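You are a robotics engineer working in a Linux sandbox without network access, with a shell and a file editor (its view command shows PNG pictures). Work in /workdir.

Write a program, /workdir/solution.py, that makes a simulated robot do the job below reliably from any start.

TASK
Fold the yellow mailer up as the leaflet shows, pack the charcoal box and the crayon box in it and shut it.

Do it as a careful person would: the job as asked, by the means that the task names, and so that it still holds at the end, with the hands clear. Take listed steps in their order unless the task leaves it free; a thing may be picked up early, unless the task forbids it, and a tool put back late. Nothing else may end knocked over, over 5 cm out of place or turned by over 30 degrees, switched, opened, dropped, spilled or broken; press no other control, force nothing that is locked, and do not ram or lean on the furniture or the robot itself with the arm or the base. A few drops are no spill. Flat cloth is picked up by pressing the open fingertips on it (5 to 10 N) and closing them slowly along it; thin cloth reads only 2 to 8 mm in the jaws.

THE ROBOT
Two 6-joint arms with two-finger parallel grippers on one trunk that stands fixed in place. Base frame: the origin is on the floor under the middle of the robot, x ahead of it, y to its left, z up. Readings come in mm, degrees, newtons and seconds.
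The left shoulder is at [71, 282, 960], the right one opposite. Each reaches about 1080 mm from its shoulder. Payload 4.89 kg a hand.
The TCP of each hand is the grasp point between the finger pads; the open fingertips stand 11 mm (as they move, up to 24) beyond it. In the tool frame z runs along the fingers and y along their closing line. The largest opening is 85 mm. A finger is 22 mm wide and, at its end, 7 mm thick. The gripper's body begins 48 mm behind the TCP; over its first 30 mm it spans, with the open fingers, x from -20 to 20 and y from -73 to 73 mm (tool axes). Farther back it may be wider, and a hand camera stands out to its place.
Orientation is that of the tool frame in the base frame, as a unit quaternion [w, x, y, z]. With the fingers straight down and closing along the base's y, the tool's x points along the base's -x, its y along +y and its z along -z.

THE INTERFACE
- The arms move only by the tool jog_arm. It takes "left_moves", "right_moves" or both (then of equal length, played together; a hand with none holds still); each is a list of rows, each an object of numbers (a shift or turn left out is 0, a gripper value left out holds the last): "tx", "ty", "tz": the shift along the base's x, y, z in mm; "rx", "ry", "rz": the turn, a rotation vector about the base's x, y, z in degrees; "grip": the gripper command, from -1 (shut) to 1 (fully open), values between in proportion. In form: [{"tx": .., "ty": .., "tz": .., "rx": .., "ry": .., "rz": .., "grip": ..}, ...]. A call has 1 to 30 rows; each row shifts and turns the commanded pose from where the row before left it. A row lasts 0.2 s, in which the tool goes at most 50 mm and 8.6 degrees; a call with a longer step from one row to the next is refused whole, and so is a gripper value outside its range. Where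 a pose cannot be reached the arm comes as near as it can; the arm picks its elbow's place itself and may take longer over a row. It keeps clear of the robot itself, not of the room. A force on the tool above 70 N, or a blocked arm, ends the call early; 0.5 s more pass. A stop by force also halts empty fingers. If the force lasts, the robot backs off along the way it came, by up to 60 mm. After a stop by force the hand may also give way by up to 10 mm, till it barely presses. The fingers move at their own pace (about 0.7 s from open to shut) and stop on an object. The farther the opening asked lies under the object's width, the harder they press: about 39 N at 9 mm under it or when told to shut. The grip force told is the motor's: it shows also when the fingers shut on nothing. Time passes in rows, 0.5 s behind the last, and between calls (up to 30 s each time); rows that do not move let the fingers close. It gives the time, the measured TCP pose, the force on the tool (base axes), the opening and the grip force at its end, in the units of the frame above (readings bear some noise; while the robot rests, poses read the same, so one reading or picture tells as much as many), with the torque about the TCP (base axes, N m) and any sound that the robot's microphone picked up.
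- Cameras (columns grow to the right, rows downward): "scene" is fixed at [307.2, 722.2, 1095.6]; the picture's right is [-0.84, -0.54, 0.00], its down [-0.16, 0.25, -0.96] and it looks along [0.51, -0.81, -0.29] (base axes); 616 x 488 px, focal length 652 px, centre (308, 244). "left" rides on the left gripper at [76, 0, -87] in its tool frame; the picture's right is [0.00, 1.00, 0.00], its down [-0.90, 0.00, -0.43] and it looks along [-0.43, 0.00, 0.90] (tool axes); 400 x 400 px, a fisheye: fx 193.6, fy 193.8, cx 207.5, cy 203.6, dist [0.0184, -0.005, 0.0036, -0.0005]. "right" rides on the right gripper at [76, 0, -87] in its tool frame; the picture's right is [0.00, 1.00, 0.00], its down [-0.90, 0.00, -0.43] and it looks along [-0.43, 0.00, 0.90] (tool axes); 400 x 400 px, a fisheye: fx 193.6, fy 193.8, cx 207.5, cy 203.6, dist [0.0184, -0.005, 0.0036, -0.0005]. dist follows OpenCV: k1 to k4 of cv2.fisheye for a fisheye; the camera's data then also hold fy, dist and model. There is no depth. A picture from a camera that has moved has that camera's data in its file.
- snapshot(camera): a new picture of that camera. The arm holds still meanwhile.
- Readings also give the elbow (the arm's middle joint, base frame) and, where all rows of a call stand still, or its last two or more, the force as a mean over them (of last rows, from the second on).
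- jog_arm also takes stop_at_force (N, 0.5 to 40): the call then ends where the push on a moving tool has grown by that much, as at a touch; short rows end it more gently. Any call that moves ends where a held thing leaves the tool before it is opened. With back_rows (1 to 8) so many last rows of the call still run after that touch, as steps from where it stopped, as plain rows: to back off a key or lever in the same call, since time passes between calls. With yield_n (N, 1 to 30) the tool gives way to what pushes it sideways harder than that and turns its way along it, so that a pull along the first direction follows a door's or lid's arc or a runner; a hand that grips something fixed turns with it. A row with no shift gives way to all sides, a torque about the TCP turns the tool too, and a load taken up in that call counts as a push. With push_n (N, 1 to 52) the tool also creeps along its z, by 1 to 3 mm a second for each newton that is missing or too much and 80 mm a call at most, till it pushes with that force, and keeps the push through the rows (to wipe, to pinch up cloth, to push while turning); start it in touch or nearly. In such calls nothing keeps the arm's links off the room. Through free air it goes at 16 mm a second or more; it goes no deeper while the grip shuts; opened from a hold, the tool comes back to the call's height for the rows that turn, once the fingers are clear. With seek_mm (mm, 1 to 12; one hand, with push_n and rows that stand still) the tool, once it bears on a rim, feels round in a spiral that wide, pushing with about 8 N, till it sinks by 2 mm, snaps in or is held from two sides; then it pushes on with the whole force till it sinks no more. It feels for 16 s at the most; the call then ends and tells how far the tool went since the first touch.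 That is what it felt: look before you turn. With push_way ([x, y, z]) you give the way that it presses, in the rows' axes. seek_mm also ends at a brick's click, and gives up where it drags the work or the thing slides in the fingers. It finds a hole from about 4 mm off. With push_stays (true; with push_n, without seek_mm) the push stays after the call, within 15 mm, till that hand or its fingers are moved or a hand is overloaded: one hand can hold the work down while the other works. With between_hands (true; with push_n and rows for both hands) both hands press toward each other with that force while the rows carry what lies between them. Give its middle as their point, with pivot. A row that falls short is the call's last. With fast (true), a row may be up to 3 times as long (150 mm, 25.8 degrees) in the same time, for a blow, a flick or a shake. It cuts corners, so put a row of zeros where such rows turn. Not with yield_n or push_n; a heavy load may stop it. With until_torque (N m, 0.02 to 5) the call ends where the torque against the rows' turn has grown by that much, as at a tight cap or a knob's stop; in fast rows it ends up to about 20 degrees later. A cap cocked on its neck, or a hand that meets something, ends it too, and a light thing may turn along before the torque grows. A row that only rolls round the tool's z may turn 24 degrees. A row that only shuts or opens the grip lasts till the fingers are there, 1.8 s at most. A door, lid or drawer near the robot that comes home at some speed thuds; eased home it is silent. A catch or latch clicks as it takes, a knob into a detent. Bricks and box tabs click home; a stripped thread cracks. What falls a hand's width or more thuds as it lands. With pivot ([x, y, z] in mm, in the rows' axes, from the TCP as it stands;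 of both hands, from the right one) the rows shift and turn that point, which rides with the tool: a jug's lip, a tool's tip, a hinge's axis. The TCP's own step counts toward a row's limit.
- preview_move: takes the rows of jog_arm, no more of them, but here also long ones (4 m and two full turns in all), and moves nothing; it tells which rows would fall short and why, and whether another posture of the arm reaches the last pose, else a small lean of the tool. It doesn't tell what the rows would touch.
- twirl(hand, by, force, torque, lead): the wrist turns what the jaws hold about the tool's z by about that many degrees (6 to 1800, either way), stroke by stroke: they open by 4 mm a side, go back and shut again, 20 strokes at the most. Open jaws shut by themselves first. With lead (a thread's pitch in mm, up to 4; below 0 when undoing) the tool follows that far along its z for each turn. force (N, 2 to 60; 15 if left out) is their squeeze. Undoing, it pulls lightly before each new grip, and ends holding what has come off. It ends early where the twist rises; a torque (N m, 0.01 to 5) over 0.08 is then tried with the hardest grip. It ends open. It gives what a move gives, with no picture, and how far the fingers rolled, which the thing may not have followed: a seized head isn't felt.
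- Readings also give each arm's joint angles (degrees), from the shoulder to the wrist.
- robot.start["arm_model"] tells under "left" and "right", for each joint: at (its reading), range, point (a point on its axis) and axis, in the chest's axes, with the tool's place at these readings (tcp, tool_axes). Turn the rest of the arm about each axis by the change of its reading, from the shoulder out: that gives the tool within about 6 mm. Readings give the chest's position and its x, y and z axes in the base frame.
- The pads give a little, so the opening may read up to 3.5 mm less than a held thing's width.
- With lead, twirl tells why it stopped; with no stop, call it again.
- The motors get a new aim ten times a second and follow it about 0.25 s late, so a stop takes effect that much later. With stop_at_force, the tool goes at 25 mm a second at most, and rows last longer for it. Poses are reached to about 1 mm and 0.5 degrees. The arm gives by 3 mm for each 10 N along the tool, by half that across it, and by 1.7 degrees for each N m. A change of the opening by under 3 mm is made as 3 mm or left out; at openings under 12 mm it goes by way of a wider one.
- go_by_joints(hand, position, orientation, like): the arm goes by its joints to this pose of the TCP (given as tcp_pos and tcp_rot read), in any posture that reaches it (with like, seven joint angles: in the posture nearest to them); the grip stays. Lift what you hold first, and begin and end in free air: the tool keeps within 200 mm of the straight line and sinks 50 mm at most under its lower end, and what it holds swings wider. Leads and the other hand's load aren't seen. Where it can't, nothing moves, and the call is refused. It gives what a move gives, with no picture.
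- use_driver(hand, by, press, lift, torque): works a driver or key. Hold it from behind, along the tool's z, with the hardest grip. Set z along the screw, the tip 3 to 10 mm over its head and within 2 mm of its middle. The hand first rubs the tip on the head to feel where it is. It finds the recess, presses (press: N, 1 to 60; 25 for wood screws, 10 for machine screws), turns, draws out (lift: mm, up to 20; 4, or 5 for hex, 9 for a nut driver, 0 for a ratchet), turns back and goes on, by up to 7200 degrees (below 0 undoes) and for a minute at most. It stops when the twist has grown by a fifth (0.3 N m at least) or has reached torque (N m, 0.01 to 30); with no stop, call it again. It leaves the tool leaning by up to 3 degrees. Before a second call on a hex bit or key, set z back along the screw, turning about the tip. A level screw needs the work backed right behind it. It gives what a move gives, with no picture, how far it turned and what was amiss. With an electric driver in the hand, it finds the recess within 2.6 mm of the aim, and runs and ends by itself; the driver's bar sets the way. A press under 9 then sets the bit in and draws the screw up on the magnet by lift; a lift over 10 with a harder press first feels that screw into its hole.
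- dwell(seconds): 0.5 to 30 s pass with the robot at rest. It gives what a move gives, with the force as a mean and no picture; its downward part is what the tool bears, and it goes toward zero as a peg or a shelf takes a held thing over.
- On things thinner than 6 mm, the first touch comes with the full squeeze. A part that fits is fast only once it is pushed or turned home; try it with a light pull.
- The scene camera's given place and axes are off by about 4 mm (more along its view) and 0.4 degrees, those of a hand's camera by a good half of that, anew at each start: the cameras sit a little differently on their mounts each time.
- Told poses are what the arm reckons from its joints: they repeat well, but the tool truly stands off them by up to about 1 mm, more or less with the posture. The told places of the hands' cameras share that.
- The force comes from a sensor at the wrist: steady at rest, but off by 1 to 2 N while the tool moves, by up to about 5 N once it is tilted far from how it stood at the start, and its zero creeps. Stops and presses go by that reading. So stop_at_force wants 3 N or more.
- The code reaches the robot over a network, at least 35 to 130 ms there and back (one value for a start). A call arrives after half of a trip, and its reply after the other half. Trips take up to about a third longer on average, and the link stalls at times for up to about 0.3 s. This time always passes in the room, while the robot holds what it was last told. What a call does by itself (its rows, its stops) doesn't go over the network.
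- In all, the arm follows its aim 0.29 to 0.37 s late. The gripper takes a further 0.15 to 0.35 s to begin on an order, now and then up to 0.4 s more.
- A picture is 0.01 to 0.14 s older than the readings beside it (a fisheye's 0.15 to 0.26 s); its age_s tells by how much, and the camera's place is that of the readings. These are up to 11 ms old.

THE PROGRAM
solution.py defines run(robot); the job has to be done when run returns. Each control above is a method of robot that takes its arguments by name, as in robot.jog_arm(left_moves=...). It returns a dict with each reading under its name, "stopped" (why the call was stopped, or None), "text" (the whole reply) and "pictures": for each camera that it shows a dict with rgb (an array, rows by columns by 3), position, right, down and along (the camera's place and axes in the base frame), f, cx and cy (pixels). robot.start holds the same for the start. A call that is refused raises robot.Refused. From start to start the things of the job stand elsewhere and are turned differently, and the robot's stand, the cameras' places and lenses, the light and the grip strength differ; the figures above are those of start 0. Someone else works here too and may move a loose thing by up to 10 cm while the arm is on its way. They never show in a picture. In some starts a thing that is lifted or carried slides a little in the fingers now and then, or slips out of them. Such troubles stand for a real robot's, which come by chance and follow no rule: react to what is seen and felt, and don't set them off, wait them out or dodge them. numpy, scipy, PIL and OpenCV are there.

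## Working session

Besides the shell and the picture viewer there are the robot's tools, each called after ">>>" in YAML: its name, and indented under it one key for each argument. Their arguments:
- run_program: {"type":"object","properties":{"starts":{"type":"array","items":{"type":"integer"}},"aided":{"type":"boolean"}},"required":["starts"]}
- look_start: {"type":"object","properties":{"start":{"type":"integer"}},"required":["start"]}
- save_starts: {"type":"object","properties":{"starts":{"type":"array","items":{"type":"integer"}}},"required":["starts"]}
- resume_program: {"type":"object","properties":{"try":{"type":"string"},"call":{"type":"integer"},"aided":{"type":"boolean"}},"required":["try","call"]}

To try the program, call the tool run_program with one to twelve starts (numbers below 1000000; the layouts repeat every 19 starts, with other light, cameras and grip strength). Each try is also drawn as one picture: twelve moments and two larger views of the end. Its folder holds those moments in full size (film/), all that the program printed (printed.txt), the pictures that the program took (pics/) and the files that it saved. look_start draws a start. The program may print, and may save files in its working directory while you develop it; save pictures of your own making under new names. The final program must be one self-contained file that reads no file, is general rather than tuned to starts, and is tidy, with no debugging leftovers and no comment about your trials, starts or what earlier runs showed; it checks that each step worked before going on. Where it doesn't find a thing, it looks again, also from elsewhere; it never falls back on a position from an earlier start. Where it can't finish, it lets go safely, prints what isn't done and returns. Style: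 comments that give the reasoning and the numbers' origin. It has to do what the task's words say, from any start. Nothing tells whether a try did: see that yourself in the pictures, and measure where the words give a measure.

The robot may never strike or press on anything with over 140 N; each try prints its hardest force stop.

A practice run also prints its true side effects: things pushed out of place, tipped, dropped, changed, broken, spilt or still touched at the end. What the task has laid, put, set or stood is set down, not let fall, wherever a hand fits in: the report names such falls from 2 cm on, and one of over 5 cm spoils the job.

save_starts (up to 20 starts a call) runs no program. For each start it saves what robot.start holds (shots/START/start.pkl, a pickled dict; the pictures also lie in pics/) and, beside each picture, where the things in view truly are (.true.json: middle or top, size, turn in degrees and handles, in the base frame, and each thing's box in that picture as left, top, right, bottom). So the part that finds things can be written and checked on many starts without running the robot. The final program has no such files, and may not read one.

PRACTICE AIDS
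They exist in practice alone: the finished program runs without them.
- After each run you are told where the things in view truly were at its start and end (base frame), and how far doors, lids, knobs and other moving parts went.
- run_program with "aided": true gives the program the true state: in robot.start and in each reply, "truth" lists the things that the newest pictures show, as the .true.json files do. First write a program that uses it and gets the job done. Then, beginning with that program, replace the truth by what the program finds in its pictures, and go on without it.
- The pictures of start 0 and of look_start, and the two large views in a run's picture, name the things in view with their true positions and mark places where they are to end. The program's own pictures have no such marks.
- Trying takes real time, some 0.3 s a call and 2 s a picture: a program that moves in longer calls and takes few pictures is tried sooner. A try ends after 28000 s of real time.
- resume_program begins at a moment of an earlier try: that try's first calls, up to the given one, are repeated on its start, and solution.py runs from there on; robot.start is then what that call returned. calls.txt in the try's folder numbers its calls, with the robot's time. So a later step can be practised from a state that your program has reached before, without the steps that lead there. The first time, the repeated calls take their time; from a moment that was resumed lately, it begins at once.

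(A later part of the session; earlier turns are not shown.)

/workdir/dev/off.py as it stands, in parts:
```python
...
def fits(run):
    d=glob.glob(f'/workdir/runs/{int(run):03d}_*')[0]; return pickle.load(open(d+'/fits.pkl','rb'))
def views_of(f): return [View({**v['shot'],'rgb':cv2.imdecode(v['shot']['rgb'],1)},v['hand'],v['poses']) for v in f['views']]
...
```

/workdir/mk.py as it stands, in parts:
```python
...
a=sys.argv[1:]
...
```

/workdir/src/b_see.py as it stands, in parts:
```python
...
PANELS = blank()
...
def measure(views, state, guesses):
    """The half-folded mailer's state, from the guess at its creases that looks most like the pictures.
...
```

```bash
        """How high a side flap's free edge stands over the table."""
        return side_point(*map(self.angle, side_creases(s)), 60)[1]

    def raise_side(self, s):
        """Lift a side flap, till it stays high enough for the shut fingers to get under it."""
        self.work_with(s)
        arms, M = self.arms, self.M
        for e, end in END.items():
            if self.angle(f'{end} wall') < 81:
                self.nudge(s, e)

        def under(u, h):
            return pad_pose(M.at(s * u, 0, h), s * M.U, -M.V, 45)
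        self.get_under(s, M.at(s * 151.8, 0, 0), s * M.U, 66.7, -M.V, 10, self.flap_height(s))
        curl = [under(*side_point(outer, 18, 5, 36)) for outer in (10, 25, 40, 52, 64)]
        arms.move(s, under(205, 5), *curl, speed=8, rest=3)
        arms.move(s, *curl[3:0:-1], under(235, 25), under(245, 70), speed=15)

    def side_is_raised(self, s):
        self.look([s], side_creases(s), ((28, 1, 16), (0, 0, 10)))
        return self.flap_height(s) > 35

    def roll_side(self, s):
        """Stand the outer wall up, roll the inner wall over the ears, and squeeze the two together."""
        self.work_with(s)
        arms, M = self.arms, self.M

        def inner_pad(point, lean=45, width=0):
            R = M.tool((-s * sin(lean), sin(5), -cos(lean)), (0, -1, 0))
            return place(M.at(s * point[0], 0, point[1]), R, width, (0, -np.sign(R[:, 1] @ M.U) * s * width / 2, 0))

        def astride(top, inner, r, lean=45):           # the other pad's tip lies on the outer wall
            point = side_point(89.5, top, inner, r)
            return inner_pad(point, lean, (92.8 - point[0]) / cos(lean))
        arms.travel(s, inner_pad((245, 90)), inner_pad((235, 14)))
        arms.move(s, inner_pad((200, 15)), *(inner_pad(side_point(outer, 12, 4, r, 7))
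                                             for outer, r in ((30, 28), (52, 22), (74, 16))), speed=9)
        # Of the two creases at the wall's top, the one that gives first grows softer and takes the whole
        # bend. That must be the outer one, or the tabs stay too high; so the pad pushes close to them.
        close = 9 if self.angle(side_creases(s)[2]) < 45 else 0
        arms.move(s, astride(22, 10, close + 4), astride(45, 12, close + 1), astride(70, 14, close),
                  astride(95, 18, close, 43), astride(120, 22, close, 38), speed=5, turn=4, rest=8)
        arms.move(s, astride(100, 46, 22, 25), astride(97, 54, 38, 12), astride(92, 62, 52, 0), speed=6, turn=4, rest=2)
        # The tabs drag on the base, so the hand eases up while it squeezes, then pushes them into their slots.
        R, arms.clicked = arms.aim[s][1], False
        for width, h in ((25, 16), (21, 17.5), (17, 19), (13, 20.5), (10, 22), (7, 23), (4, 20), (4, 17), (4, 14)):
            arms.move(s, place(M.at(s * (92.3 - max(width, 9.6) / 2), 0, h), R, width), rest=3)
            if arms.clicked:
                break
        arms.move(s, place(M.at(s * 87.5, 0, 22), R, 5), place(M.at(s * 87.5, 0, 24), R, 30), rest=4)
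        arms.move(s, place(M.at(s * 87.5, 0, 80), R, 30), place(M.at(s * 130, -10, 120), R, 30))

    def side_is_rolled(self, s):
        """A wall whose tabs have missed their slots springs out to about 50 degrees."""
        rolled = self.look([s], side_creases(s), ((89.6, 82, 97), (50, 40, 72), (45, 5, 25)))[0] > 80
        if rolled:
            self.state.update(zip(side_creases(s), (89.6, 82, 97)))
        return rolled

    def lock_side(self, s):
        """Press a rolled wall's top (66 mm high) till its tabs click into the base."""
        arms, M = self.arms, self.M
        if arms.clicked:
            return
        R = M.tool((0, sin(5), -1), (0, -1, 0))
        arms.travel(s, *(place(M.at(s * 86.5, 0, h), R, 0) for h in (110, 70)), rest=3)
        zero = arms.force(s)[2]
        for h in range(63, 38, -3):
            arms.move(s, place(M.at(s * 86.5, 0, h), R, 0), rest=2)
            if arms.clicked or arms.force(s)[2] - zero > 45:
                break
        arms.move(s, place(M.at(s * 86.5, 0, 80), R, 0), speed=8)
        arms.shift(s, M.way(s * 40, -10, 40))

    def side_is_locked(self, s):
        """Without a click, a wall that has stood that push and still stands is home too."""
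        for end in END.values():   # the wall's top has pressed the ears down, and with them these walls upright
            self.state[f'{end} wall'] = 88
        return self.side_is_rolled(s)

    # -------- packing

    def pack(self, name):
        """The crayon box goes crosswise on the base, the charcoal box lengthwise on top of it. So the
        hand (146 mm wide when open) fits in, and the boxes leave room for the wings and the tuck flap."""
        arms, s, width = self.arms, self.hand_for[name], BOXES[name][1]
        for hand in list(arms.pressing):
            self.leave(hand)
            self.look(HAND)
        M = self.M
        if name == 'crayon box':
            R, along, v, floor = M.tool(-Z, (0, -1, 0)), 10, -6, CARD
        else:
            R, along, v, floor = M.tool(-Z, (s, 0, 0)), 0, -13, CARD + 17

        def hand(u, v, h, opening=width - 4):
            return place(M.at(s * u, v, h), R, opening)
        self.pick(name, along)
        arms.travel(s, hand(230, -35, 14), hand(185, -35, 84), hand(0, -35, 84), hand(0, v, 84), speed=25)
        if arms.move(s, hand(0, v, floor + 14), speed=5, rest=1, touch=8):
            raise Blocked(f'the {name} does not go in')
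        self.set_down(s, 11)
        arms.move(s, hand(0, v, 70, width + 7), hand(0, -35, 95, width + 7), hand(180, -35, 130, width + 7), speed=15)

    def packed(self, name):
        self.look(HAND)
        M, s = self.M, self.hand_for[name]
        view = self.view_from(s, place(M.at(s * 20, -25, 150), M.tool((0, .1, -1), (0, -1, 0)), 85))
        self.arms.travel(s, self.perch(s))
        floor = CARD + 17 * (name == 'charcoal box')
        seen, share = locate([view], name, {'h': floor, **self.mounts()})
        u, v, _ = M.local(frame_of(seen).origin)
        if share > .35 and abs(u) < 65 and abs(v) < 35:
            return True
        self.boxes[name] = self.find(name, {'h': 0})
        return False

    # -------- the lid

    def pinch_lid(self, s):
        """Hold the upright lid from above, across the tuck flap's crease."""
        if self.pinching == s:
            return
        M = self.M
        R = M.tool(-Z, (s, 0, 0))
        self.arms.travel(s, *(place(M.at(s * u, v, h), R, 70) for u, v, h in ((190, -15, 245), (20, 55, 245), (20, 55, 150))))
        self.pinching = s
        self.arms.move(s, *(place(M.at(s * 20, 55, 150), R, width) for width in (20, 0)), speed=5, rest=4)
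        if self.arms.width(s) < 1.5:
            raise Slipped('the lid is not between the pads')

    def wing(self, s):
        """The wings must stand a little inward, or they would land on the side walls."""
        M = self.M

        def finger(a, r=35, gap=0):
            return against(M.at(s * (79.8 + r * cos(a)), 55 - r * sin(a), 117), M.way(s * sin(a), cos(a), 0),
                           self.sweeper(s, a, (-5, 0, 18)), gap)
        if self.pinching == s:
            self.leave(s)
        self.pinch_lid(-s)
        self.arms.move(s, place(M.at(s * 230, 20, 190), self.perch(s)[1], 0))
        self.sweep(s, finger, 170, 110)

    def wing_is_in(self, s):
        return self.look([s], [f'{HAND[s]} lid wing'], ([95], [5]))[0] > 80

    def hold_rim(self):
        """Press the right wall's top with both fingertips, leaning outward so that the lid passes by."""
        M = self.M
        R = M.tool((-sin(23), 0, -cos(23)), (1, 0, 0))
        self.hold(RIGHT, M.at(84.5, -4, 66), R, 64, (-11, 0, 0), 22,
                  place(M.at(170, -4, 150), R, 64), place(M.at(110, -4, 90), R, 64))

    def bend_flap(self):
        """Fold the tuck flap to 100 degrees only: its spring against the front wall is what keeps the lid shut."""
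        arms, M = self.arms, self.M
        upright = M.tool(-Z, (LEFT, 0, 0))

        def on_flap(lid, flap, r=18, width=0):
            return place(M.at(-12, *lid_point(lid, 104.7, flap, r)), rot(M.U, lid + flap) @ upright, width)
        arms.grip(LEFT, 16, rest=2)
        arms.move(LEFT, on_flap(0, 0, width=16), on_flap(0, 0), speed=12, rest=4)
        arms.move(LEFT, *(on_flap(-a / 12, a) for a in range(5, 101, 5)), speed=10, turn=5, rest=4)
        arms.move(LEFT, *(on_flap((55 - a) / 5.4, a) for a in range(100, 54, -9)), speed=10, turn=5, rest=1)
        arms.grip(LEFT, 20)
        arms.move(LEFT, on_flap(0, 55, 75, 20), speed=15)
        self.pinching, self.state['tuck flap'] = None, 52

    def shut_lid(self):
        """One pad pushes the lid over. The other bends the tuck flap to 118 degrees, so that its edge
        passes inside the front wall; then the lid is pressed home."""
        arms, M = self.arms, self.M
        upright = M.tool(-Z, (LEFT, 0, 0))

        def on_lid(lid, r, lean, width, off=1.5):
            R = rot(M.U, lean) @ upright
            return place(M.at(-12, *lid_point(lid, r, off=off)), R, width, (0, np.sign(R[:, 1] @ M.V) * width / 2, 0))

        def astride(lid, flap, r):
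            span = lid_point(lid, 74.7, off=1.5) - lid_point(lid, 104.7, flap, r, 1.5)
            return on_lid(lid, 74.7, np.degrees(np.arctan2(span[1], span[0])), np.hypot(*span))
        if self.angle('tuck flap') < 30:
            self.pinch_lid(LEFT)
        self.hold_rim()
        if self.pinching:
            self.bend_flap()
        else:
            arms.travel(LEFT, place(M.at(-190, -15, 255), upright, 85))
        arms.move(LEFT, on_lid(0, 190, 0, 85, 10), on_lid(0, 92, -10, 85, 10), speed=25)
        arms.move(LEFT, *(on_lid(lid, r, -12, 85) for lid, r in ((0, 90), (10, 88), (20, 84), (30, 80), (40, 77), (48, 75))),
                  speed=8)
        for flap, r in ((50, 44), (65, 40), (80, 36), (95, 32), (105, 30), (118, 29)):
            arms.move(LEFT, astride(48, flap, r), speed=6, turn=4, rest=2)
        arms.move(LEFT, *(astride(lid, 118, 29) for lid in (54, 60, 66)), speed=5, rest=2)
        width = arms.aim[LEFT][2]
        arms.move(LEFT, on_lid(66, 74.7, 15, width), on_lid(67, 74.7, 0, width), speed=6, turn=4)
        arms.move(LEFT, *(on_lid(lid, 80, -8, 30) for lid in (75, 83, 88, 92, 95)), speed=5, rest=5)
        arms.move(LEFT, on_lid(80, 80, -8, 30), speed=5)
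        arms.shift(LEFT, M.way(-60, 0, 80))
        self.leave(RIGHT)

    def lid_is_shut(self):
        """A lid whose flap has missed the box springs half open."""
        return self.look(HAND, ('lid', 'tuck flap'), ((91, 88), (48, 62), (0, 52), (0, 0)))[0] > 84

    # -------- the whole

    def steps(self):
        """In the leaflet's order: what is to be done, the way to do it, and the check that it is."""
        def step(words, act, check, *which):
            return words, partial(act, *which), partial(check, *which)
        steps = [step(f'put the {name} aside', self.park, self.parked, name) for name in BOXES]
        steps += [step('lay the blank square', self.square_up, self.squared),
                  step('fold up the back wall', self.back_wall, self.back_wall_stands),
                  step('fold up the front wall', self.front_wall, self.front_wall_stands)]
        steps += [step(f'fold in the {HAND[s]} ears', self.ears, self.ears_are_in, s) for s in (RIGHT, LEFT)]
        for s in (LEFT, RIGHT):
            steps += [step(f'raise the {HAND[s]} side', self.raise_side, self.side_is_raised, s),
                      step(f'roll in the {HAND[s]} wall', self.roll_side, self.side_is_rolled, s),
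                      step(f'lock the {HAND[s]} wall', self.lock_side, self.side_is_locked, s)]
        steps += [step(f'pack the {name}', self.pack, self.packed, name) for name in BOXES]
        steps += [step(f'fold in the {HAND[s]} wing', self.wing, self.wing_is_in, s) for s in (LEFT, RIGHT)]
        return steps + [step('shut the lid', self.shut_lid, self.lid_is_shut)]

    def insist(self, words, act, check):
        """Do a step till its check passes, four times at most."""
        for _ in range(4):
            try:
                act()
            except Setback as setback:
                print(f'While trying to {words}: {setback}')
                self.let_go()
            try:
                if check():
                    return
            except Setback:
                self.let_go()
        raise Failed(f'could not {words}')


def run(robot):
    job = Job(robot)
    todo = job.steps()
    try:
        job.find_all()
        while todo:
            job.insist(*todo[0])
            del todo[0]
        print('The mailer is folded, packed and shut.')
    except Failed as failure:
        job.let_go()
        print(f'Stopped, as {failure}. Not done:', ', '.join(words for words, _, _ in todo))
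E
python3 - <<'E'
p='/workdir/src/a_base.py'; s=open(p).read()
s=s.replace("import cv2\n","from contextlib import suppress\nfrom functools import partial\n\nimport cv2\n",1)
s=s.replace('''class Failed(Exception):
    """A step did not work, and trying again did not help."""
''','''class Failed(Exception):
    """The job can't go on."""


class Setback(Failed):
    """Something went wrong that another try may mend."""


class Slipped(Setback):
    """What the fingers were to hold has left them."""


class Blocked(Setback):
    """A hand ran into something, or could not get where it was sent."""
''')
open(p,'w').write(s)
p='/workdir/src/c_arms.py'; s=open(p).read()
a=s.index("class Slipped(Failed)"); b=s.index("def blend(")
s=s[:a]+s[b:]
s=s.replace('''    def adopt(self, *hands):''','''    def holds(self, s):
        """Whether the fingers squeeze something; their force shows also when they are shut on nothing."""
        return self.width(s) > 1.5 and self.reading[HAND[s] + '_finger_force'] > 1.5

    def adopt(self, *hands):''')
s=s.replace('''        self.reading = self.robot.jog_arm(**rows, **options)
''','''        try:
            self.reading = self.robot.jog_arm(**rows, **options)
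        except self.robot.Refused as refusal:
            self.aim = {s: self.pose(s) for s in HAND}
            raise Blocked(refusal) from None
''')
s=s.replace('''        for s in paths:
            short, load''','''        if self.carrying in paths and not self.holds(self.carrying):
            self.carrying = None
            raise Slipped('the fingers are empty')
        for s in paths:
            short, load''')
s=s.replace('''            if self.carrying in paths:
                raise Slipped(stopped)''','''            if self.carrying in paths and not self.holds(self.carrying):
                self.carrying = None
                raise Slipped(stopped)''')
open(p,'w').write(s)
p='/workdir/src/b_see.py'; s=open(p).read()
a=s.index("def climb("); b=s.index("def fit(")
s=s[:a]+'''def climb(views, state, keys, steps):
    """Change keys of the mailer's state by ever smaller steps (mm or degrees) while its overlap grows.
    Each mm or degree must win a pixel a picture, or creases that hardly show would wander."""
    first = state

    def score(trial):
        return sum(view.overlap('mailer', trial) - sum(abs(trial[key] - first[key]) for key in keys) for view in views)
    best = score(state)
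    for step in steps if keys else ():
        for _ in range(8):
            trials = [{**state, key: state[key] + change} for key in keys for change in (-step, step)]
            scores = [score(trial) for trial in trials]
            if max(scores) <= best:
                break
            best, state = max(scores), trials[int(np.argmax(scores))]
    return best, state


'''+s[b:]
s=s.replace('''Gives the new state, the error left in each key, and the share of the silhouette that fits."""''','''Gives the new state and the share of the silhouette that fits."""''')
s=s.replace('''    share = np.mean(abs(gaps) < 1.5) if len(gaps) >= 20 else 0.0
    return state, dict(zip(keys, np.sqrt(np.diag(np.linalg.inv(normal))))), share
''','''    return state, np.mean(abs(gaps) < 1.5) if len(gaps) >= 20 else 0.0


def measure(views, state, guesses):
    """The half-folded mailer's state, from the guess at its creases that looks most like the pictures.
    The first guess is the likely one, so another must be better by 60 pixels a picture."""
    tried = [climb(views, {**state, **guess}, list(guess), (12, 4)) for guess in guesses]
    state = tried[np.argmax([score - 60 * len(views) * (i > 0) for i, (score, _) in enumerate(tried)])][1]
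    creases = {name: 8 if name in guesses[0] else 4 for name in PANELS if name in state}
    return fit(views, 'mailer', state, {'x': 4, 'y': 4, 'yaw': 2, **creases})


def relocate(views, state, guesses):
    """Where the half-folded mailer has got to, from pictures of the whole table."""
    tried = [climb(views, {**state, **guess}, ('x', 'y', 'yaw'), (32, 12, 4, 2)) for guess in guesses]
    return max(tried, key=lambda result: result[0])[1]
''')
s=s.replace('''    state, _, share = fit(views, thing, search(views, thing, state), {'x': 10, 'y': 10, 'yaw': 6})
    return state, share
''','''    return fit(views, thing, search(views, thing, state), {'x': 10, 'y': 10, 'yaw': 6})
''')
s=s.replace("top = CARD if thing == 'mailer' else BOXES[thing][2]","top = CARD if thing == 'mailer' else state['h'] + BOXES[thing][2]")
s=s.replace('''        looks = view.looks[thing]
        if thing in BOXES:         # both have grey print, so the red tells them apart
            looks = looks + view.red * (1 if thing == 'crayon box' else -1)
        inside += free * sample(2 * looks - 1, pixels)
        around += free * sample(2 * view.wood - 1, pixels)''','''        looks, ground = view.looks[thing], view.wood
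        if thing in BOXES:         # both have grey print, so the red tells them apart; they may lie on card
            looks = looks + view.red * (1 if thing == 'crayon box' else -1)
            ground = np.maximum(ground, view.looks['mailer'])
        inside += free * sample(2 * looks - 1, pixels)
        around += free * sample(2 * ground - 1, pixels)''')
open(p,'w').write(s)
E
cat > dev/hook.py <<'E'


# ======== development hook (not part of the final program) ========
import pickle, sys, time, traceback
np.set_printoptions(precision=1, suppress=True, linewidth=200)
SHORT={'front wall':'F','back wall':'B','lid':'lid','tuck flap':'tuck'}
for sd,k in(('left','L'),('right','R')):
    for n,a in(('front ear','fe'),('back ear','be'),('outer wall','o'),('wall top','t'),('inner wall','i'),('lid wing','w')): SHORT[sd+' '+n]=k+a
class Spy:
    def __init__(s,robot,n):
        s.r=robot; s.start=robot.start; s.Refused=robot.Refused; s.n=n; s.T={}; s.said={}; s.out=open('log.txt','w'); s.job=None; s.views=[]; s.see(robot.start)
    def see(s,rep):
        for t in rep.get('truth') or []: s.T[t['name'].replace('yellow mailer ','')]=dict(t,n=s.n)
    def where(s):
        f=sys._getframe(3); o=[]
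        while f:
            if isinstance(f.f_locals.get('self'),Job) and f.f_code.co_name[0] not in'<_': o.append(f.f_code.co_name)
            f=f.f_back
        return o[0] if o else ''
    def call(s,name,kw):
        rep=getattr(s.r,name)(**kw); s.n+=1; s.see(rep)
        now={SHORT[k]:str(round(t['now'])) for k,t in s.T.items() if k in SHORT}
        m=s.T.get('yellow mailer')
        if m: now['@']="%d,%d,%d"%(*m['centre'][:2],m['yaw'])+(f",t{m['tilt']}" if m['tilt'] else '')
        for b in BOXES:
            if b in s.T: now[b[:2]]="%d,%d,%d,%d"%(*s.T[b]['centre'],s.T[b]['yaw'])+(f",t{s.T[b]['tilt']}" if s.T[b]['tilt'] else '')
        for sd,k in(('left','L'),('right','R')):
            a=[s.T.get(sd+' '+n,{}).get('now') for n in('outer wall','wall top','inner wall')]
            if None not in a and sum(a)>235:
                q=(90.8,1.5)+61*ray(a[0])+6.7*ray(a[0]+a[1])+62.5*ray(sum(a)); now[k+'tab']='%.0f,%.1f'%tuple(q)
        new=' '.join(f'{k}={v}' for k,v in sorted(now.items()) if s.said.get(k)!=v); s.said=now
        o=[str(s.n),s.where()]
        if name=='jog_arm':
            hs=[h for h in('left','right') if h+'_moves' in kw]; o.append(''.join(h[0].upper() for h in hs))
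            for h in hs:
                if rep[h+'_finger_force']>1.5: o.append('w%.1f/%.0fN'%(rep[h+'_width'],rep[h+'_finger_force']))
        else: o.append(name[:4])
        if name!='snapshot':
            R=rot(Z,-90)
            for h in('left','right'):
                f=R.T@np.array(rep[h+'_ft_force'])
                if abs(f).max()>2.5: o.append(h[0]+','.join(str(int(round(x))) for x in f))
        o.append(new)
        if rep.get('heard'): o.append('HEARD '+str(rep['heard']))
        if rep.get('stopped'): o.append('STOP '+rep['stopped'][:90])
        if name=='jog_arm':
            o+=['TEXT '+l[:110] for l in rep['text'].split('\n')[1:] if any(k in l for k in('short','reach','limit'))]
        s.say(*o); return rep
    def say(s,*o): s.out.write(' '.join(map(str,o))+'\n'); s.out.flush()
    def jog_arm(s,**kw): return s.call('jog_arm',kw)
    def snapshot(s,**kw): return s.call('snapshot',kw)
    def dwell(s,**kw): return s.call('dwell',kw)
SPY=None
_fit=fit
def fit(views,thing,state,spread):
    out=_fit(views,thing,state,spread); x,share=out; T=SPY.T; t=T.get('yellow mailer' if thing=='mailer' else thing)
    o=['   FIT',thing[:6],'%.2f'%share,'%.1f,%.1f,%.1f'%(x['x'],x['y'],x['yaw'])]
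    if t: o.append('err %.1f,%.1f,%.1f'%(x['x']-t['centre'][0],x['y']-t['centre'][1],wrap(x['yaw']-t['yaw'],360 if thing=='mailer' else 180)))
    for k in spread:
        if k in SHORT and (spread[k]>5 or (k in T and abs(x[k]-T[k]['now'])>5)): o.append('%s=%.0f'%(SHORT[k],x[k])+('(%+.0f)'%(x[k]-T[k]['now']) if k in T else ''))
    if (LEFT,0) in spread: o.append(np.array([x[s,i] for s in HAND for i in range(6)]).round(2).tolist())
    SPY.say(*o)
    for v in views:
        if not hasattr(v,'png'): v.png=cv2.imencode('.png',v.shot['rgb'])[1]
    SPY.views.append(dict(n=SPY.n,thing=thing,before=dict(state),after=dict(x),spread=spread,share=share,truth=dict(T),step=SPY.step,
        views=[dict(shot={**v.shot,'rgb':v.png},hand=v.hand,poses=v.poses) for v in views]))
    return out
_init=View.__init__
def _keep(self,shot,hand,poses): _init(self,shot,hand,poses); self.poses=poses
View.__init__=_keep
_go=Arms.go
def _split(self,paths,speed=40,turn=8,rest=0,**how):
    how.update(speed=speed,turn=turn)
    f=sys._getframe(1); names=[]
    while f: names.append(f.f_code.co_name); f=f.f_back
    n=len(next(iter(paths.values())))
    if not(set(SPLIT)&set(names[:3])) or n>9 or 'travel' in names[:3] or names[0]=='go': return _go(self,paths,rest=rest,**how)
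    for i in range(n): r=_go(self,{s:p[i:i+1] for s,p in paths.items()},rest=rest if i==n-1 else 0,**how)
    return r
Arms.go=_split
class Halt(BaseException): pass
_run=run
def run(robot):
    global SPY
    saved=pickle.loads(bytes.fromhex(RESUME)) if RESUME else None
    SPY=Spy(robot,saved['n'] if saved else 0); SPY.step=-1; marks={}; t0=time.time(); tries={}
    insist,find_all=Job.insist,Job.find_all
    def _find_all(job):
        if saved: job.__dict__.update(saved['job']); job.arms.__dict__.update(saved['arms'])
        else: find_all(job)
    def _insist(job,words,act,check):
        SPY.step+=1; k=SPY.step
        if saved and k<saved['step']: return
        marks[k]=pickle.dumps(dict(n=SPY.n,step=k,job={k:v for k,v in job.__dict__.items() if k!='arms'},arms={k:v for k,v in job.arms.__dict__.items() if k not in('robot','reading')}))
        SPY.say('=====',k,words,SPY.n)
        if k==STOP_AT: raise Halt
        def _act():
            tries[k]=tries.get(k,0)+1
            if tries[k]>1: SPY.say('--- AGAIN',words)
            try: act()
            except Setback as e: SPY.say('--- SETBACK',e); raise
        insist(job,words,_act,check)
    Job.insist,Job.find_all=_insist,_find_all
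    try: _run(SPY)
    except Halt: pass
    except Exception: SPY.say(traceback.format_exc()); print(traceback.format_exc()[-600:])
    finally:
        Job.insist,Job.find_all=insist,find_all; pickle.dump(marks,open('marks.pkl','wb')); pickle.dump(SPY.views,open('fits.pkl','wb'))
        print('calls',SPY.n,'real %.0fs'%(time.time()-t0),'step',SPY.step,'again',{k:n for k,n in tries.items() if n>1})
E
cat > mk.py <<'E'
#!/usr/bin/env python3
"""mk.py final | dev [stop_at] | resume TRY STEP [stop_at]   (steps by number; SPLIT="fn fn" logs each station)"""
import sys,glob,pickle,os
src=''.join(open(f).read() for f in sorted(glob.glob('/workdir/src/*.py')))
a=sys.argv[1:]
if a[0]!='final':
    resume=''
    if a[0]=='resume':
        d=glob.glob(f'/workdir/runs/{int(a[1]):03d}_*')[0]; m=pickle.load(open(glob.glob(d+'/**/marks.pkl',recursive=True)[0],'rb'))[int(a[2])]
        resume=m.hex(); print(d.split('/')[-1],'call',pickle.loads(m)['n']); a=a[2:]
    src+=open('/workdir/dev/hook.py').read()+f'SPLIT={os.environ.get("SPLIT","").split()!r}\nRESUME={resume!r}\nSTOP_AT={(int(a[1]) if len(a)>1 else None)!r}\n'
compile(src,'solution.py','exec'); open('/workdir/solution.py','w').write(src)
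E
cat > dev/lg.sh <<'E'
#!/bin/sh
# lg.sh RUN FROM TO : the log between two steps (numbers), without the lines that tell nothing new
d=$(ls -d /workdir/runs/$(printf %03d $1)_*)
sed -n "/===== $2 /,/===== ${3:-zzz} /p" $d/log.txt | sed -E 's/ w0.0\/[0-9]+N//g' | cut -c1-190 | grep -v 'snap $' | grep -vE '^[0-9]+ [a-z_]+ ([LR]+|dwel) ([lr][-0-9,]* )?$'
E
./mk.py dev; python3 -m pyflakes solution.py 2>/dev/null | head
cat > dev/t_measure.py <<'E'
exec(open('/workdir/dev/off.py').read())
def tr(f,k): return f['truth'].get(k,{}).get('now')
def test(run,n,creases,guesses,fix={}):
    f=[f for f in fits(run) if f['n']==n][0]; V=views_of(f); t0=time.time()
    st={k:(tr(f,k) if k in PANELS and tr(f,k) is not None else v) for k,v in f['before'].items()}
    st.update(fix)
    x,share=measure(V,st,[dict(zip(creases,g)) for g in guesses])
    print(run,n,'%.2f'%share,[(round(x[k]),tr(f,k)) for k in creases],'%.1fs'%(time.time()-t0))
for run in (30,32,33): print(run,[f['n'] for f in fits(run)])
E
python3 dev/t_measure.py
```

```text
30 [94, 110, 122, 129, 143, 161, 200, 207, 224, 263, 274]
32 [111, 123, 130, 144, 160, 200, 207]
33 [163, 200, 207, 222, 256, 267]
```

```bash
cd /workdir && cat > dev/t_measure.py <<'E'
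exec(open('/workdir/dev/off.py').read())
def tr(f,k): return f['truth'].get(k,{}).get('now')
def test(run,n,creases,guesses,fix={}):
    f=[f for f in fits(run) if f['n']==n][0]; V=views_of(f); t0=time.time()
    st={k:(tr(f,k) if k in PANELS and tr(f,k) is not None else v) for k,v in f['before'].items()}
    st.update(fix)
    x,share=measure(V,st,[dict(zip(creases,g)) for g in guesses])
    print(run,n,'%.2f'%share,[(round(x[k]),tr(f,k)) for k in creases],'%.1fs'%(time.time()-t0))
    return V,st,x
sc=lambda s:[s+' '+p for p in('outer wall','wall top','inner wall')]
if __name__=='__main__':
    E=((88, 88), (88, 5), (5, 88), (5, 5)); R=((89.6, 82, 97), (50, 40, 72), (45, 5, 25)); U=((28, 1, 16), (0, 0, 10))
    test(30,94,('back wall', 'lid', 'right lid wing'),((82, 0, 3), (40, 0, 3), (0, 0, 17)))
    for r,n in((30,110),(32,111)): test(r,n,['front wall'],([82],[15]))
    for r,n,s in((30,122,'right'),(32,111,'right'),(32,123,'right'),(32,144,'left'),(30,143,'left')): test(r,n,[s+' front ear',s+' back ear'],E)
    for r,n,s in((30,161,'left'),(32,160,'left'),(33,163,'left'),(33,222,'right')): test(r,n,sc(s),U)
    for r,n,s in((30,200,'left'),(30,263,'right'),(32,200,'left'),(33,200,'left'),(33,256,'right')): test(r,n,sc(s),R)
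E
python3 dev/t_measure.py
```

```text
30 94 0.94 [(81, 82.1), (2, -0.3), (3, 3.5)] 0.2s
30 110 0.95 [(-3, 0.0)] 0.1s
32 111 0.96 [(81, 82.1)] 0.1s
30 122 0.95 [(-3, 0.0), (90, 86.8)] 0.2s
32 111 0.95 [(0, -0.9), (1, -0.8)] 0.1s
32 123 0.95 [(88, 86.9), (91, 88.2)] 0.2s
32 144 0.87 [(85, 89.2), (88, 90.6)] 0.2s
30 143 0.98 [(0, 0.0), (87, 89.5)] 0.2s
30 161 0.95 [(21, 23.8), (3, 1.3), (32, 29.4)] 0.2s
32 160 0.86 [(0, 0.2), (-3, 2.9), (7, -1.6)] 0.2s
33 163 0.87 [(25, 60.8), (4, 1.3), (18, 16.7)] 0.2s
33 222 0.85 [(28, 59.9), (2, 1.3), (14, 16.5)] 0.2s
30 200 0.95 [(50, 51.4), (37, 30.9), (71, 81.3)] 0.2s
30 263 0.95 [(51, 51.5), (40, 32.0), (71, 80.2)] 0.3s
32 200 0.78 [(0, 0.2), (2, 2.9), (1, -1.6)] 0.4s
33 200 0.83 [(90, 89.5), (82, 84.3), (97, 94.9)] 0.2s
33 256 0.86 [(89, 89.6), (82, 80.7), (97, 98.5)] 0.3s
```

```bash
cd /workdir
./mk.py dev
```

```text
(no output)
```

>>> run_program:
  starts: [14,17]
  aided: true

```text
start 14: the program ran to its end; ended at 606 s after 251 calls; force stops 0; side effects: none; picture: runs/034_start14/film.png
truly, at the start (base frame, mm): yellow mailer middle [696.0, 173.0, 741.0], turned -81.0 degrees; charcoal box middle [873.0, 408.0, 748.0], turned 21.0 degrees; yellow mailer inside top [700.0, 174.0, 743.0], turned -81.0 degrees; crayon box middle [829.0, -46.0, 748.0], turned 84.0 degrees; yellow mailer right front ear middle [632.0, 50.0, 741.0], turned to -0.0 degrees (shut 90.0, open 0.0); yellow mailer right inner wall middle [726.0, -13.0, 741.0], turned to 0.0 degrees (shut 90.0, open 0.0); yellow mailer right wall top middle [720.0, 20.0, 741.0], turned to 0.0 degrees (shut 90.0, open 0.0); yellow mailer right outer wall middle [715.0, 53.0, 741.0], turned to -0.0 degrees (shut 90.0, open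 0.0); yellow mailer front wall middle [613.0, 160.0, 741.0], turned to 0.0 degrees (shut 90.0, open 0.0)
truly, at the end (base frame, mm): yellow mailer middle [651.0, 4.0, 741.0], turned -88.0 degrees; charcoal box middle [688.0, 482.0, 748.0], turned 0.0 degrees; yellow mailer inside top [655.0, 5.0, 743.0], turned -88.0 degrees; crayon box middle [694.0, -381.0, 748.0], turned 0.0 degrees; yellow mailer right lid wing middle [727.0, -95.0, 854.0], turned to 3.6 degrees (shut 90.0, open 0.0); yellow mailer right front ear middle [620.0, -86.0, 774.0], turned to 86.7 degrees (shut 90.0, open 0.0); yellow mailer right back ear middle [690.0, -82.0, 774.0], turned to 88.1 degrees (shut 90.0, open 0.0); yellow mailer right outer wall middle [656.0, -117.0, 742.0], turned to 0.0 degrees (shut 90.0, open 0.0); yellow mailer right wall top middle [657.0, -151.0, 742.0], turned to -0.0 degrees (shut 90.0, open 0.0); yellow mailer lid middle [725.0, 7.0, 853.0], turned to -1.0 degrees (shut 90.0, open 0.0); yellow mailer tuck flap middle [739.0, 7.0, 931.0], turned to 0.1 degrees (shut 90.0, open 0.0); yellow mailer right inner wall middle [658.0, -184.0, 742.0], turned to 0.0 degrees (shut 90.0, open 0.0); yellow mailer front wall middle [593.0, 2.0, 771.0], turned to 81.9 degrees (shut 90.0, open 0.0); yellow mailer back wall middle [710.0, 6.0, 772.0], turned to 80.6 degrees (shut 90.0, open 0.0); yellow mailer left inner wall middle [648.0, 105.0, 806.0], turned to 68.2 degrees (shut 90.0, open 0.0); yellow mailer left front ear middle [614.0, 91.0, 774.0], turned to 89.4 degrees (shut 90.0, open 0.0)
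truly, parts that move: yellow mailer right front ear turns from 90 (shut) to 0 (open) degrees: -0 at the start, -8.1 to 150.4 on the way, 86.7 at the end; yellow mailer right inner wall turns from 90 (shut) to 0 (open) degrees: 0 at the start, 0 to 0 on the way, 0 at the end; yellow mailer right wall top turns from 90 (shut) to 0 (open) degrees: 0 at the start, 0 to 0.1 on the way, -0 at the end; yellow mailer right outer wall turns from 90 (shut) to 0 (open) degrees: -0 at the start, -0 to 0.2 on the way, 0 at the end; yellow mailer front wall turns from 90 (shut) to 0 (open) degrees: 0 at the start, 0 to 138.8 on the way, 81.9 at the end; yellow mailer left outer wall turns from 90 (shut) to 0 (open) degrees: -0 at the start, -0 to 90.2 on the way, 51 at the end; yellow mailer left back ear turns from 90 (shut) to 0 (open) degrees: 0 at the start, -0.8 to 154.2 on the way, 89.3 at the end; yellow mailer back wall turns from 90 (shut) to 0 (open) degrees: -0 at the start, -0 to 140.5 on the way, 80.6 at the end
Stopped, as could not roll in the left wall. Not done: roll in the left wall, lock the left wall, raise the right side, roll in the right wall, lock the right wall, pack the crayon box, pack the charcoal box, fold in the left wing, fold in the right wing, shut the lid
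calls 251 real 1079s step 8 again {8: 4}

start 17: the program ran to its end; ended at 641 s after 275 calls; force stops 0; side effects: none; picture: runs/034_start17/film.png
truly, at the start (base frame, mm): yellow mailer middle [760.0, 2.0, 741.0], turned 64.0 degrees; charcoal box middle [684.0, 341.0, 748.0], turned 85.0 degrees; yellow mailer inside top [756.0, 4.0, 743.0], turned 64.0 degrees; crayon box middle [792.0, -284.0, 748.0], turned -12.0 degrees; yellow mailer left inner wall middle [676.0, -167.0, 741.0], turned to 0.0 degrees (shut 90.0, open 0.0); yellow mailer right lid wing middle [655.0, 168.0, 741.0], turned to 0.0 degrees (shut 90.0, open 0.0); yellow mailer left back ear middle [636.0, -61.0, 741.0], turned to 0.0 degrees (shut 90.0, open 0.0); yellow mailer left wall top middle [691.0, -137.0, 741.0], turned to 0.0 degrees (shut 90.0, open 0.0); yellow mailer left lid wing middle [564.0, -15.0, 741.0], turned to 0.0 degrees (shut 90.0, open 0.0); yellow mailer left outer wall middle [706.0, -107.0, 741.0], turned to -0.0 degrees (shut 90.0, open 0.0); yellow mailer right back ear middle [735.0, 139.0, 741.0], turned to 0.0 degrees (shut 90.0, open 0.0); yellow mailer tuck flap middle [539.0, 112.0, 741.0], turned to -0.0 degrees (shut 90.0, open 0.0); yellow mailer lid middle [610.0, 76.0, 741.0], turned to -0.0 degrees (shut 90.0, open 0.0); yellow mailer left front ear middle [785.0, -135.0, 741.0], turned to -0.0 degrees (shut 90.0, open 0.0); yellow mailer right inner wall middle [843.0, 171.0, 741.0], turned to 0.0 degrees (shut 90.0, open 0.0); yellow mailer back wall middle [684.0, 40.0, 741.0], turned to -0.0 degrees (shut 90.0, open 0.0)
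truly, at the end (base frame, mm): yellow mailer middle [649.0, -2.0, 741.0], turned -88.0 degrees; charcoal box middle [687.0, 380.0, 748.0], turned 0.0 degrees; yellow mailer inside top [653.0, -2.0, 743.0], turned -88.0 degrees; crayon box middle [689.0, -379.0, 748.0], turned 0.0 degrees; yellow mailer right lid wing middle [724.0, -101.0, 854.0], turned to 3.5 degrees (shut 90.0, open 0.0); yellow mailer right front ear middle [618.0, -92.0, 773.0], turned to 86.5 degrees (shut 90.0, open 0.0); yellow mailer right back ear middle [687.0, -89.0, 774.0], turned to 88.8 degrees (shut 90.0, open 0.0); yellow mailer right outer wall middle [653.0, -123.0, 742.0], turned to 0.0 degrees (shut 90.0, open 0.0); yellow mailer right wall top middle [654.0, -157.0, 742.0], turned to -0.1 degrees (shut 90.0, open 0.0); yellow mailer lid middle [721.0, 0.0, 853.0], turned to -0.9 degrees (shut 90.0, open 0.0); yellow mailer tuck flap middle [735.0, 1.0, 931.0], turned to 0.1 degrees (shut 90.0, open 0.0); yellow mailer right inner wall middle [655.0, -191.0, 742.0], turned to 0.0 degrees (shut 90.0, open 0.0); yellow mailer front wall middle [591.0, -4.0, 771.0], turned to 83.0 degrees (shut 90.0, open 0.0); yellow mailer back wall middle [708.0, 0.0, 772.0], turned to 80.9 degrees (shut 90.0, open 0.0); yellow mailer left inner wall middle [645.0, 98.0, 805.0], turned to 65.0 degrees (shut 90.0, open 0.0); yellow mailer left front ear middle [612.0, 86.0, 773.0], turned to 86.5 degrees (shut 90.0, open 0.0)
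truly, parts that move: yellow mailer left inner wall turns from 90 (shut) to 0 (open) degrees: 0 at the start, 0 to 110.4 on the way, 65 at the end; yellow mailer right lid wing turns from 90 (shut) to 0 (open) degrees: 0 at the start, -19.9 to 50.3 on the way, 3.5 at the end; yellow mailer left back ear turns from 90 (shut) to 0 (open) degrees: 0 at the start, -0.8 to 154.3 on the way, 89.1 at the end; yellow mailer left wall top turns from 90 (shut) to 0 (open) degrees: 0 at the start, -1.1 to 79.7 on the way, 45.5 at the end; yellow mailer left lid wing turns from 90 (shut) to 0 (open) degrees: 0 at the start, 0 to 0.1 on the way, 0.1 at the end; yellow mailer left outer wall turns from 90 (shut) to 0 (open) degrees: -0 at the start, -0 to 90 on the way, 51 at the end; yellow mailer right back ear turns from 90 (shut) to 0 (open) degrees: 0 at the start, -10.9 to 154 on the way, 88.8 at the end; yellow mailer tuck flap turns from 90 (shut) to 0 (open) degrees: -0 at the start, -0 to 0.1 on the way, 0.1 at the end
Stopped, as could not roll in the left wall. Not done: roll in the left wall, lock the left wall, raise the right side, roll in the right wall, lock the right wall, pack the crayon box, pack the charcoal box, fold in the left wing, fold in the right wing, shut the lid
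calls 275 real 1147s step 8 again {8: 4}
```

```bash
cd /workdir; ls runs | tail -3; for d in runs/034* runs/035*; do cat $d/printed.txt | tail -8; done
```

```text
033_start1
034_start14
034_start17
Stopped, as could not roll in the left wall. Not done: roll in the left wall, lock the left wall, raise the right side, roll in the right wall, lock the right wall, pack the crayon box, pack the charcoal box, fold in the left wing, fold in the right wing, shut the lid
calls 251 real 1079s step 8 again {8: 4}
Stopped, as could not roll in the left wall. Not done: roll in the left wall, lock the left wall, raise the right side, roll in the right wall, lock the right wall, pack the crayon box, pack the charcoal box, fold in the left wing, fold in the right wing, shut the lid
calls 275 real 1147s step 8 again {8: 4}cat: 'runs/035*/printed.txt': No such file or directory
```

```bash
cd /workdir && python3 - <<'E'
p='mk.py'; s=open(p).read()
s=s.replace("d=glob.glob(f'/workdir/runs/{int(a[1]):03d}_*')[0];","t,_,st=a[1].partition('.'); d=glob.glob(f'/workdir/runs/{int(t):03d}_start{st or \"*\"}')[0];")
open(p,'w').write(s)
p='dev/off.py'; s=open(p).read()
s=s.replace("d=glob.glob(f'/workdir/runs/{int(run):03d}_*')[0];","t,_,st=str(run).partition('.'); d=glob.glob(f'/workdir/runs/{int(t):03d}_start{st or \"*\"}')[0];")
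open(p,'w').write(s)
p='dev/lg.sh'; s=open(p).read()
s=s.replace("d=$(ls -d /workdir/runs/$(printf %03d $1)_*)","case $1 in *.*) st=${1#*.};; *) st='*';; esac\nd=$(ls -d /workdir/runs/$(printf %03d ${1%.*})_start$st)")
open(p,'w').write(s)
E
dev/lg.sh 34.14 7 | head -75; echo; dev/lg.sh 34.17 7 | head -48
```

```text
===== 7 raise the left side 148
150 nudge L r1,-5,25 F=91
151 nudge L r2,-5,25 @=652,5,-88 F=82
153 nudge L r1,-5,25 B=89
154 nudge L r1,-5,25 B=81
156 lift_edge L l-1,0,6 r1,-4,25 
157 lift_edge L l-5,0,1 r1,-4,25 
158 lift_edge L l-7,1,0 r1,-4,25 Li=7 Lt=7
159 lift_edge L l-4,0,2 r1,-4,25 Li=40 Lt=14
160 lift_edge L r1,-4,25 Li=15 Lt=-1
162 raise_side L l-1,-3,-2 r1,-4,25 Li=26 Lo=62 Lt=7
163 raise_side L r1,-4,25 Li=17 Lt=1
   FIT mailer 0.93 652.5,3.8,272.2 err 0.5,-1.2,0.2 Lo=26(-36) Lt=3(+1) Li=19(+2)
===== 8 roll in the left wall 167
168 roll_side L r1,-4,26 Lo=28
169 roll_side L r1,-4,25 Li=22 Lo=71 Lt=5
170 roll_side L w18.7/6N l-1,-4,11 r1,-2,24 B=82 Lbe=90 Lfe=90 Li=70 Lo=90 Lt=70
171 roll_side L w33.2/2N r2,-3,25 Li=82 Lt=72 Ltab=57,8.7
172 roll_side L w24.4/3N l-4,1,0 r1,-3,24 Li=92 Lt=71 Ltab=66,4.9
173 roll_side L w21.1/3N l-4,1,-3 r2,-4,25 Li=95 Ltab=69,4.0
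174 roll_side L w17.6/2N r4,-4,25 @=652,4,-88 Lbe=89 Lfe=89 Li=103 Lo=89 Lt=66 Ltab=73,4.0 STOP stopped in row 4 (left hand): the held thing left the tool; the commanded pose is now the 
176 roll_side L w12.1/2N l-1,-1,-4 r3,-4,25 Lbe=90 Lfe=90 Li=110 Lo=90 Ltab=81,2.8
177 roll_side L r3,-3,25 Li=113 Lt=65 Ltab=83,2.9 STOP stopped in row 4 (left hand): the held thing left the tool; the commanded pose is now the 
179 roll_side L w9.2/13N r3,-3,25 Li=115 Ltab=85,2.8
180 roll_side L w9.2/26N l-1,0,4 r3,-3,25 
181 roll_side L w9.2/26N l-2,-1,11 r3,-3,25 
182 roll_side L w9.2/26N l-2,-3,18 r3,-2,24 
183 roll_side L r3,-3,25 Lbe=89 Lfe=89 Li=102 Lo=89 Lt=62 Ltab=68,5.8
184 roll_side L r4,-3,25 B=81 Lbe=88 Lfe=88 Li=68 Lo=51 Lt=40
   FIT mailer 0.88 653.2,2.4,272.6 err 1.2,-1.6,0.6 Lo=53(+2) Lt=39(-1) Li=68(-0)
--- AGAIN roll in the left wall
191 roll_side L w13.2/2N l-3,-6,12 r3,-2,24 B=82 Lbe=104 Lfe=100 Lo=60 Lt=48
192 roll_side L l2,3,8 r1,-2,26 B=84 F=84 Lbe=116 Lfe=111 Li=75 Lo=66 Lt=42 lid=-1
193 roll_side L w86.5/2N l0,1,8 r1,-2,26 Lbe=109 Lfe=105 Lo=63
194 roll_side L w85.1/2N l1,0,7 r1,-2,26 Lbe=105 Lfe=101 Lo=61
195 roll_side L w84.5/3N l2,0,7 r1,-3,26 Lbe=101 Lfe=97 Li=76 Lo=60
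196 roll_side L w83.6/3N l2,1,7 r1,-3,27 Lbe=97 Lfe=93 Lo=58
197 roll_side L w82.1/4N l2,2,8 r1,-2,26 Lbe=94 Lfe=89 Lo=56
198 roll_side L w81.6/5N l1,1,8 r1,-2,27 Lbe=93
199 roll_side L w83.2/3N l0,3,8 r1,-2,26 
200 roll_side L w85.6/2N l1,2,8 r0,-2,27 Lbe=94 Lfe=90
201 roll_side L l0,2,8 r1,-2,26 F=85 Lbe=95 Lfe=91 Lo=57
202 roll_side L l1,-2,6 r1,-2,26 B=85 Lbe=94 Lfe=90 Li=77 Lo=56
203 roll_side L r2,0,24 B=81 F=82 Lbe=89 Lfe=89 Li=68 Lo=51 Lt=40 STOP stopped in row 3 (left hand): the held thing left the tool; the commanded pose is now the 
   FIT mailer 0.83 653.5,2.7,272.6 err 1.5,-1.3,0.6 Lo=52(+1) Lt=39(-1) Li=69(+1)
--- AGAIN roll in the left wall
211 roll_side L w13.2/2N l-2,-4,12 r2,0,24 @=653,4,-88 B=82 Lbe=105 Lfe=100 Li=67 Lo=61 Lt=49
212 roll_side L l1,1,8 r2,-1,26 B=85 F=85 Lbe=114 Lfe=107 Li=76 Lo=65 Lt=41
213 roll_side L w86.5/2N l1,1,8 r2,0,26 B=84 F=84 Lbe=108 Lfe=101 Lo=62
214 roll_side L w85.1/2N l1,2,8 r2,-1,26 Lbe=105 Lfe=98 Lo=61
215 roll_side L w84.7/2N l1,1,7 r2,-1,26 Lbe=100 Lfe=93 Lo=59
216 roll_side L w84.5/2N l1,1,7 r2,-1,26 F=85 Lbe=97 Lfe=90 Li=77 Lo=58
217 roll_side L w84.5/2N l2,1,7 r1,0,26 Lbe=95 Lfe=88 Lo=57
218 roll_side L w84.0/2N l1,1,7 r2,0,26 Lo=56
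219 roll_side L w85.6/5N l0,2,8 r2,-1,26 Lo=57
220 roll_side L w87.1/4N l0,2,9 r2,-1,26 Lbe=96 Lfe=89
221 roll_side L w87.1/2N l1,2,11 r1,-1,26 @=652,4,-88
222 roll_side L l1,1,7 r1,-1,26 B=85 F=86 Lbe=97 Lfe=90 Lo=58 Lt=42
223 roll_side L r2,-1,27 @=653,4,-88 B=81 F=82 Lbe=89 Lfe=89 Li=68 Lo=51 Lt=40 STOP stopped in row 3 (left hand): the held thing left the tool; the commanded pose is now the 
   FIT mailer 0.85 653.7,2.4,272.8 err 0.7,-1.6,0.8 Lfe=84(-5) Lo=52(+1) Lt=38(-2) Li=69(+0)
--- AGAIN roll in the left wall
231 roll_side L w13.2/2N l-2,-5,10 r2,0,24 B=82 Lbe=106 Lfe=103 Li=70 Lo=59 Lt=46
232 roll_side L l1,2,7 r2,0,26 B=85 F=85 Lbe=117 Lfe=113 Li=76 Lo=63 Lt=42
233 roll_side L l1,3,8 r2,-1,26 B=84 F=84 Lbe=110 Lfe=106 Lo=60
234 roll_side L w85.1/2N l1,1,7 r2,0,26 Lbe=106 Lfe=102 Lo=58
235 roll_side L w84.5/3N l1,1,8 r2,-1,26 Lbe=102 Lfe=97 Lo=56
236 roll_side L w83.2/3N l1,1,8 r2,0,26 Lbe=98 Lfe=93 Lo=55
237 roll_side L w82.1/4N l1,0,8 r2,-1,26 Lbe=94 Lfe=90 Li=77 Lo=53
238 roll_side L w81.6/5N l1,0,8 r2,-1,26 Lbe=93 Lfe=89
239 roll_side L w83.2/3N l1,3,8 r2,0,26 F=85 Lbe=94 Lfe=90
240 roll_side L w85.1/2N l0,3,7 r2,-1,26 Lbe=95 Lfe=91
241 roll_side L w87.1/2N l1,0,9 r2,0,26 
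242 roll_side L w82.5/3N l0,-2,7 r2,0,26 B=85
243 roll_side L r2,-1,26 B=81 F=82 Lbe=89 Lfe=89 Li=68 Lo=51 Lt=40 STOP stopped in row 3 (left hand): the held thing left the tool; the commanded pose is now the 
   FIT mailer 0.87 653.7,2.5,272.7 err 0.7,-1.5,0.7 Lfe=84(-5) Lo=52(+1) Lt=39(-1) Li=70(+1)

===== 7 raise the left side 172
174 nudge L r0,-4,25 @=649,-1,-88 F=92
175 nudge L r0,-4,25 F=83
176 nudge L l-5,2,0 r-1,-4,25 
177 nudge L l-4,3,0 r0,-4,25 B=88
178 nudge L l-4,2,0 r0,-4,25 B=81
180 lift_edge L l0,0,4 r0,-3,25 
181 lift_edge L l-6,-1,3 r0,-3,25 
182 lift_edge L l-8,-1,1 r1,-3,25 @=649,-2,-88 Li=8 Lt=8
183 lift_edge L l-6,-2,4 r1,-3,24 Li=41 Lt=13
184 lift_edge L r1,-3,25 Li=16 Lt=-1
186 raise_side L l-3,2,0 r1,-3,25 Li=28 Lo=60 Lt=7
187 raise_side L r1,-3,25 Li=18 Lt=1
   FIT mailer 0.96 649.8,-1.8,272.0 err 0.8,0.2,0.0 Lfe=84(-6) Lo=26(-34) Lt=3(+2) Li=19(+1)
===== 8 roll in the left wall 191
192 roll_side L l-2,3,0 r1,-3,25 Lo=27
193 roll_side L l-3,1,0 r1,-2,25 Li=23 Lo=70 Lt=5
194 roll_side L w20.0/7N l-1,5,3 r2,-2,25 B=82 Li=69 Lo=88 Lt=75
195 roll_side L w31.8/2N l-2,0,3 r2,-2,25 Lbe=91 Lfe=89 Li=75 Lo=89 Lt=79 Ltab=57,7.8
196 roll_side L w23.3/3N l-3,-1,1 r2,-2,25 Lfe=90 Li=84 Lo=90 Lt=80 Ltab=67,3.7
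197 roll_side L w20.7/3N r1,-2,25 Li=87 Ltab=70,3.1
198 roll_side L w17.8/5N r2,-2,25 Lbe=90 Li=94 Lo=89 Lt=76 Ltab=74,2.7
199 roll_side L w12.6/5N l-3,1,1 r2,-2,25 Li=107 Lo=90 Lt=69 Ltab=80,2.5
200 roll_side L w9.6/4N l-2,4,-4 r2,-2,25 Li=110 Lt=70 Ltab=85,2.3
201 roll_side L w9.6/9N l-2,3,-3 r2,-2,25 
202 roll_side L w9.2/20N r2,-2,25 
203 roll_side L w9.2/20N l-3,2,8 r2,-2,25 
204 roll_side L w9.2/19N l-2,-2,14 r2,-1,24 
205 roll_side L r2,-2,25 Lbe=89 Lfe=89 Li=100 Lo=89 Lt=63 Ltab=67,6.2
206 roll_side L r3,-2,25 B=81 Lbe=88 Li=65 Lo=51 Lt=45
   FIT mailer 0.88 650.0,-2.8,272.3 err 1.0,-0.8,0.3 Lfe=83(-6) Lo=51(-0) Lt=37(-8) Li=70(+5)
--- AGAIN roll in the left wall
213 roll_side L l-3,2,4 r2,-2,25 B=82 Lbe=101 Lfe=94 Lo=57 Lt=52 STOP stopped in row 16 (left hand): the held thing left the tool; the commanded pose is now the
214 roll_side L w11.8/4N l-3,5,13 r2,-1,24 F=84 Lbe=92 Lfe=85 Li=67 Lo=53 Lt=50
215 roll_side L l0,5,11 r2,-2,25 B=87 F=87 Lbe=122 Lfe=113 Li=70 Lo=65 Lt=47 lid=-1
216 roll_side L l1,4,10 r2,-2,25 B=86 F=86 Lbe=109 Lfe=102 Li=71 Lo=62
217 roll_side L w87.7/2N l2,3,9 r2,-2,25 Lbe=100 Lfe=92 Lo=61
218 roll_side L w87.3/3N l3,2,8 r2,-2,25 Lbe=95 Lfe=87 Lo=60
219 roll_side L w86.6/4N l4,1,8 r1,-2,25 Lbe=93 Lfe=85 Lo=59
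220 roll_side L w85.1/4N l4,-1,8 r1,-2,25 Lbe=92
221 roll_side L w84.7/3N l2,-1,8 r2,-2,25 
222 roll_side L w87.0/4N l2,0,9 r1,-2,25 Lbe=91
223 roll_side L w87.7/3N l1,-1,13 r1,-1,25 Li=73 Lt=46
224 roll_side L l2,0,14 r1,-1,25 Li=75 Lt=44
225 roll_side L w84.7/2N l2,0,8 r2,-2,25 
226 roll_side L r2,-2,26 B=81 F=83 Lbe=89 Li=65 Lo=51 STOP stopped in row 3 (left hand): the held thing left the tool; the commanded pose is now the 
   FIT mailer 0.90 649.8,-2.1,272.1 err 0.8,-0.1,0.1 Lo=52(+1) Lt=37(-7) Li=70(+5)
--- AGAIN roll in the left wall
```

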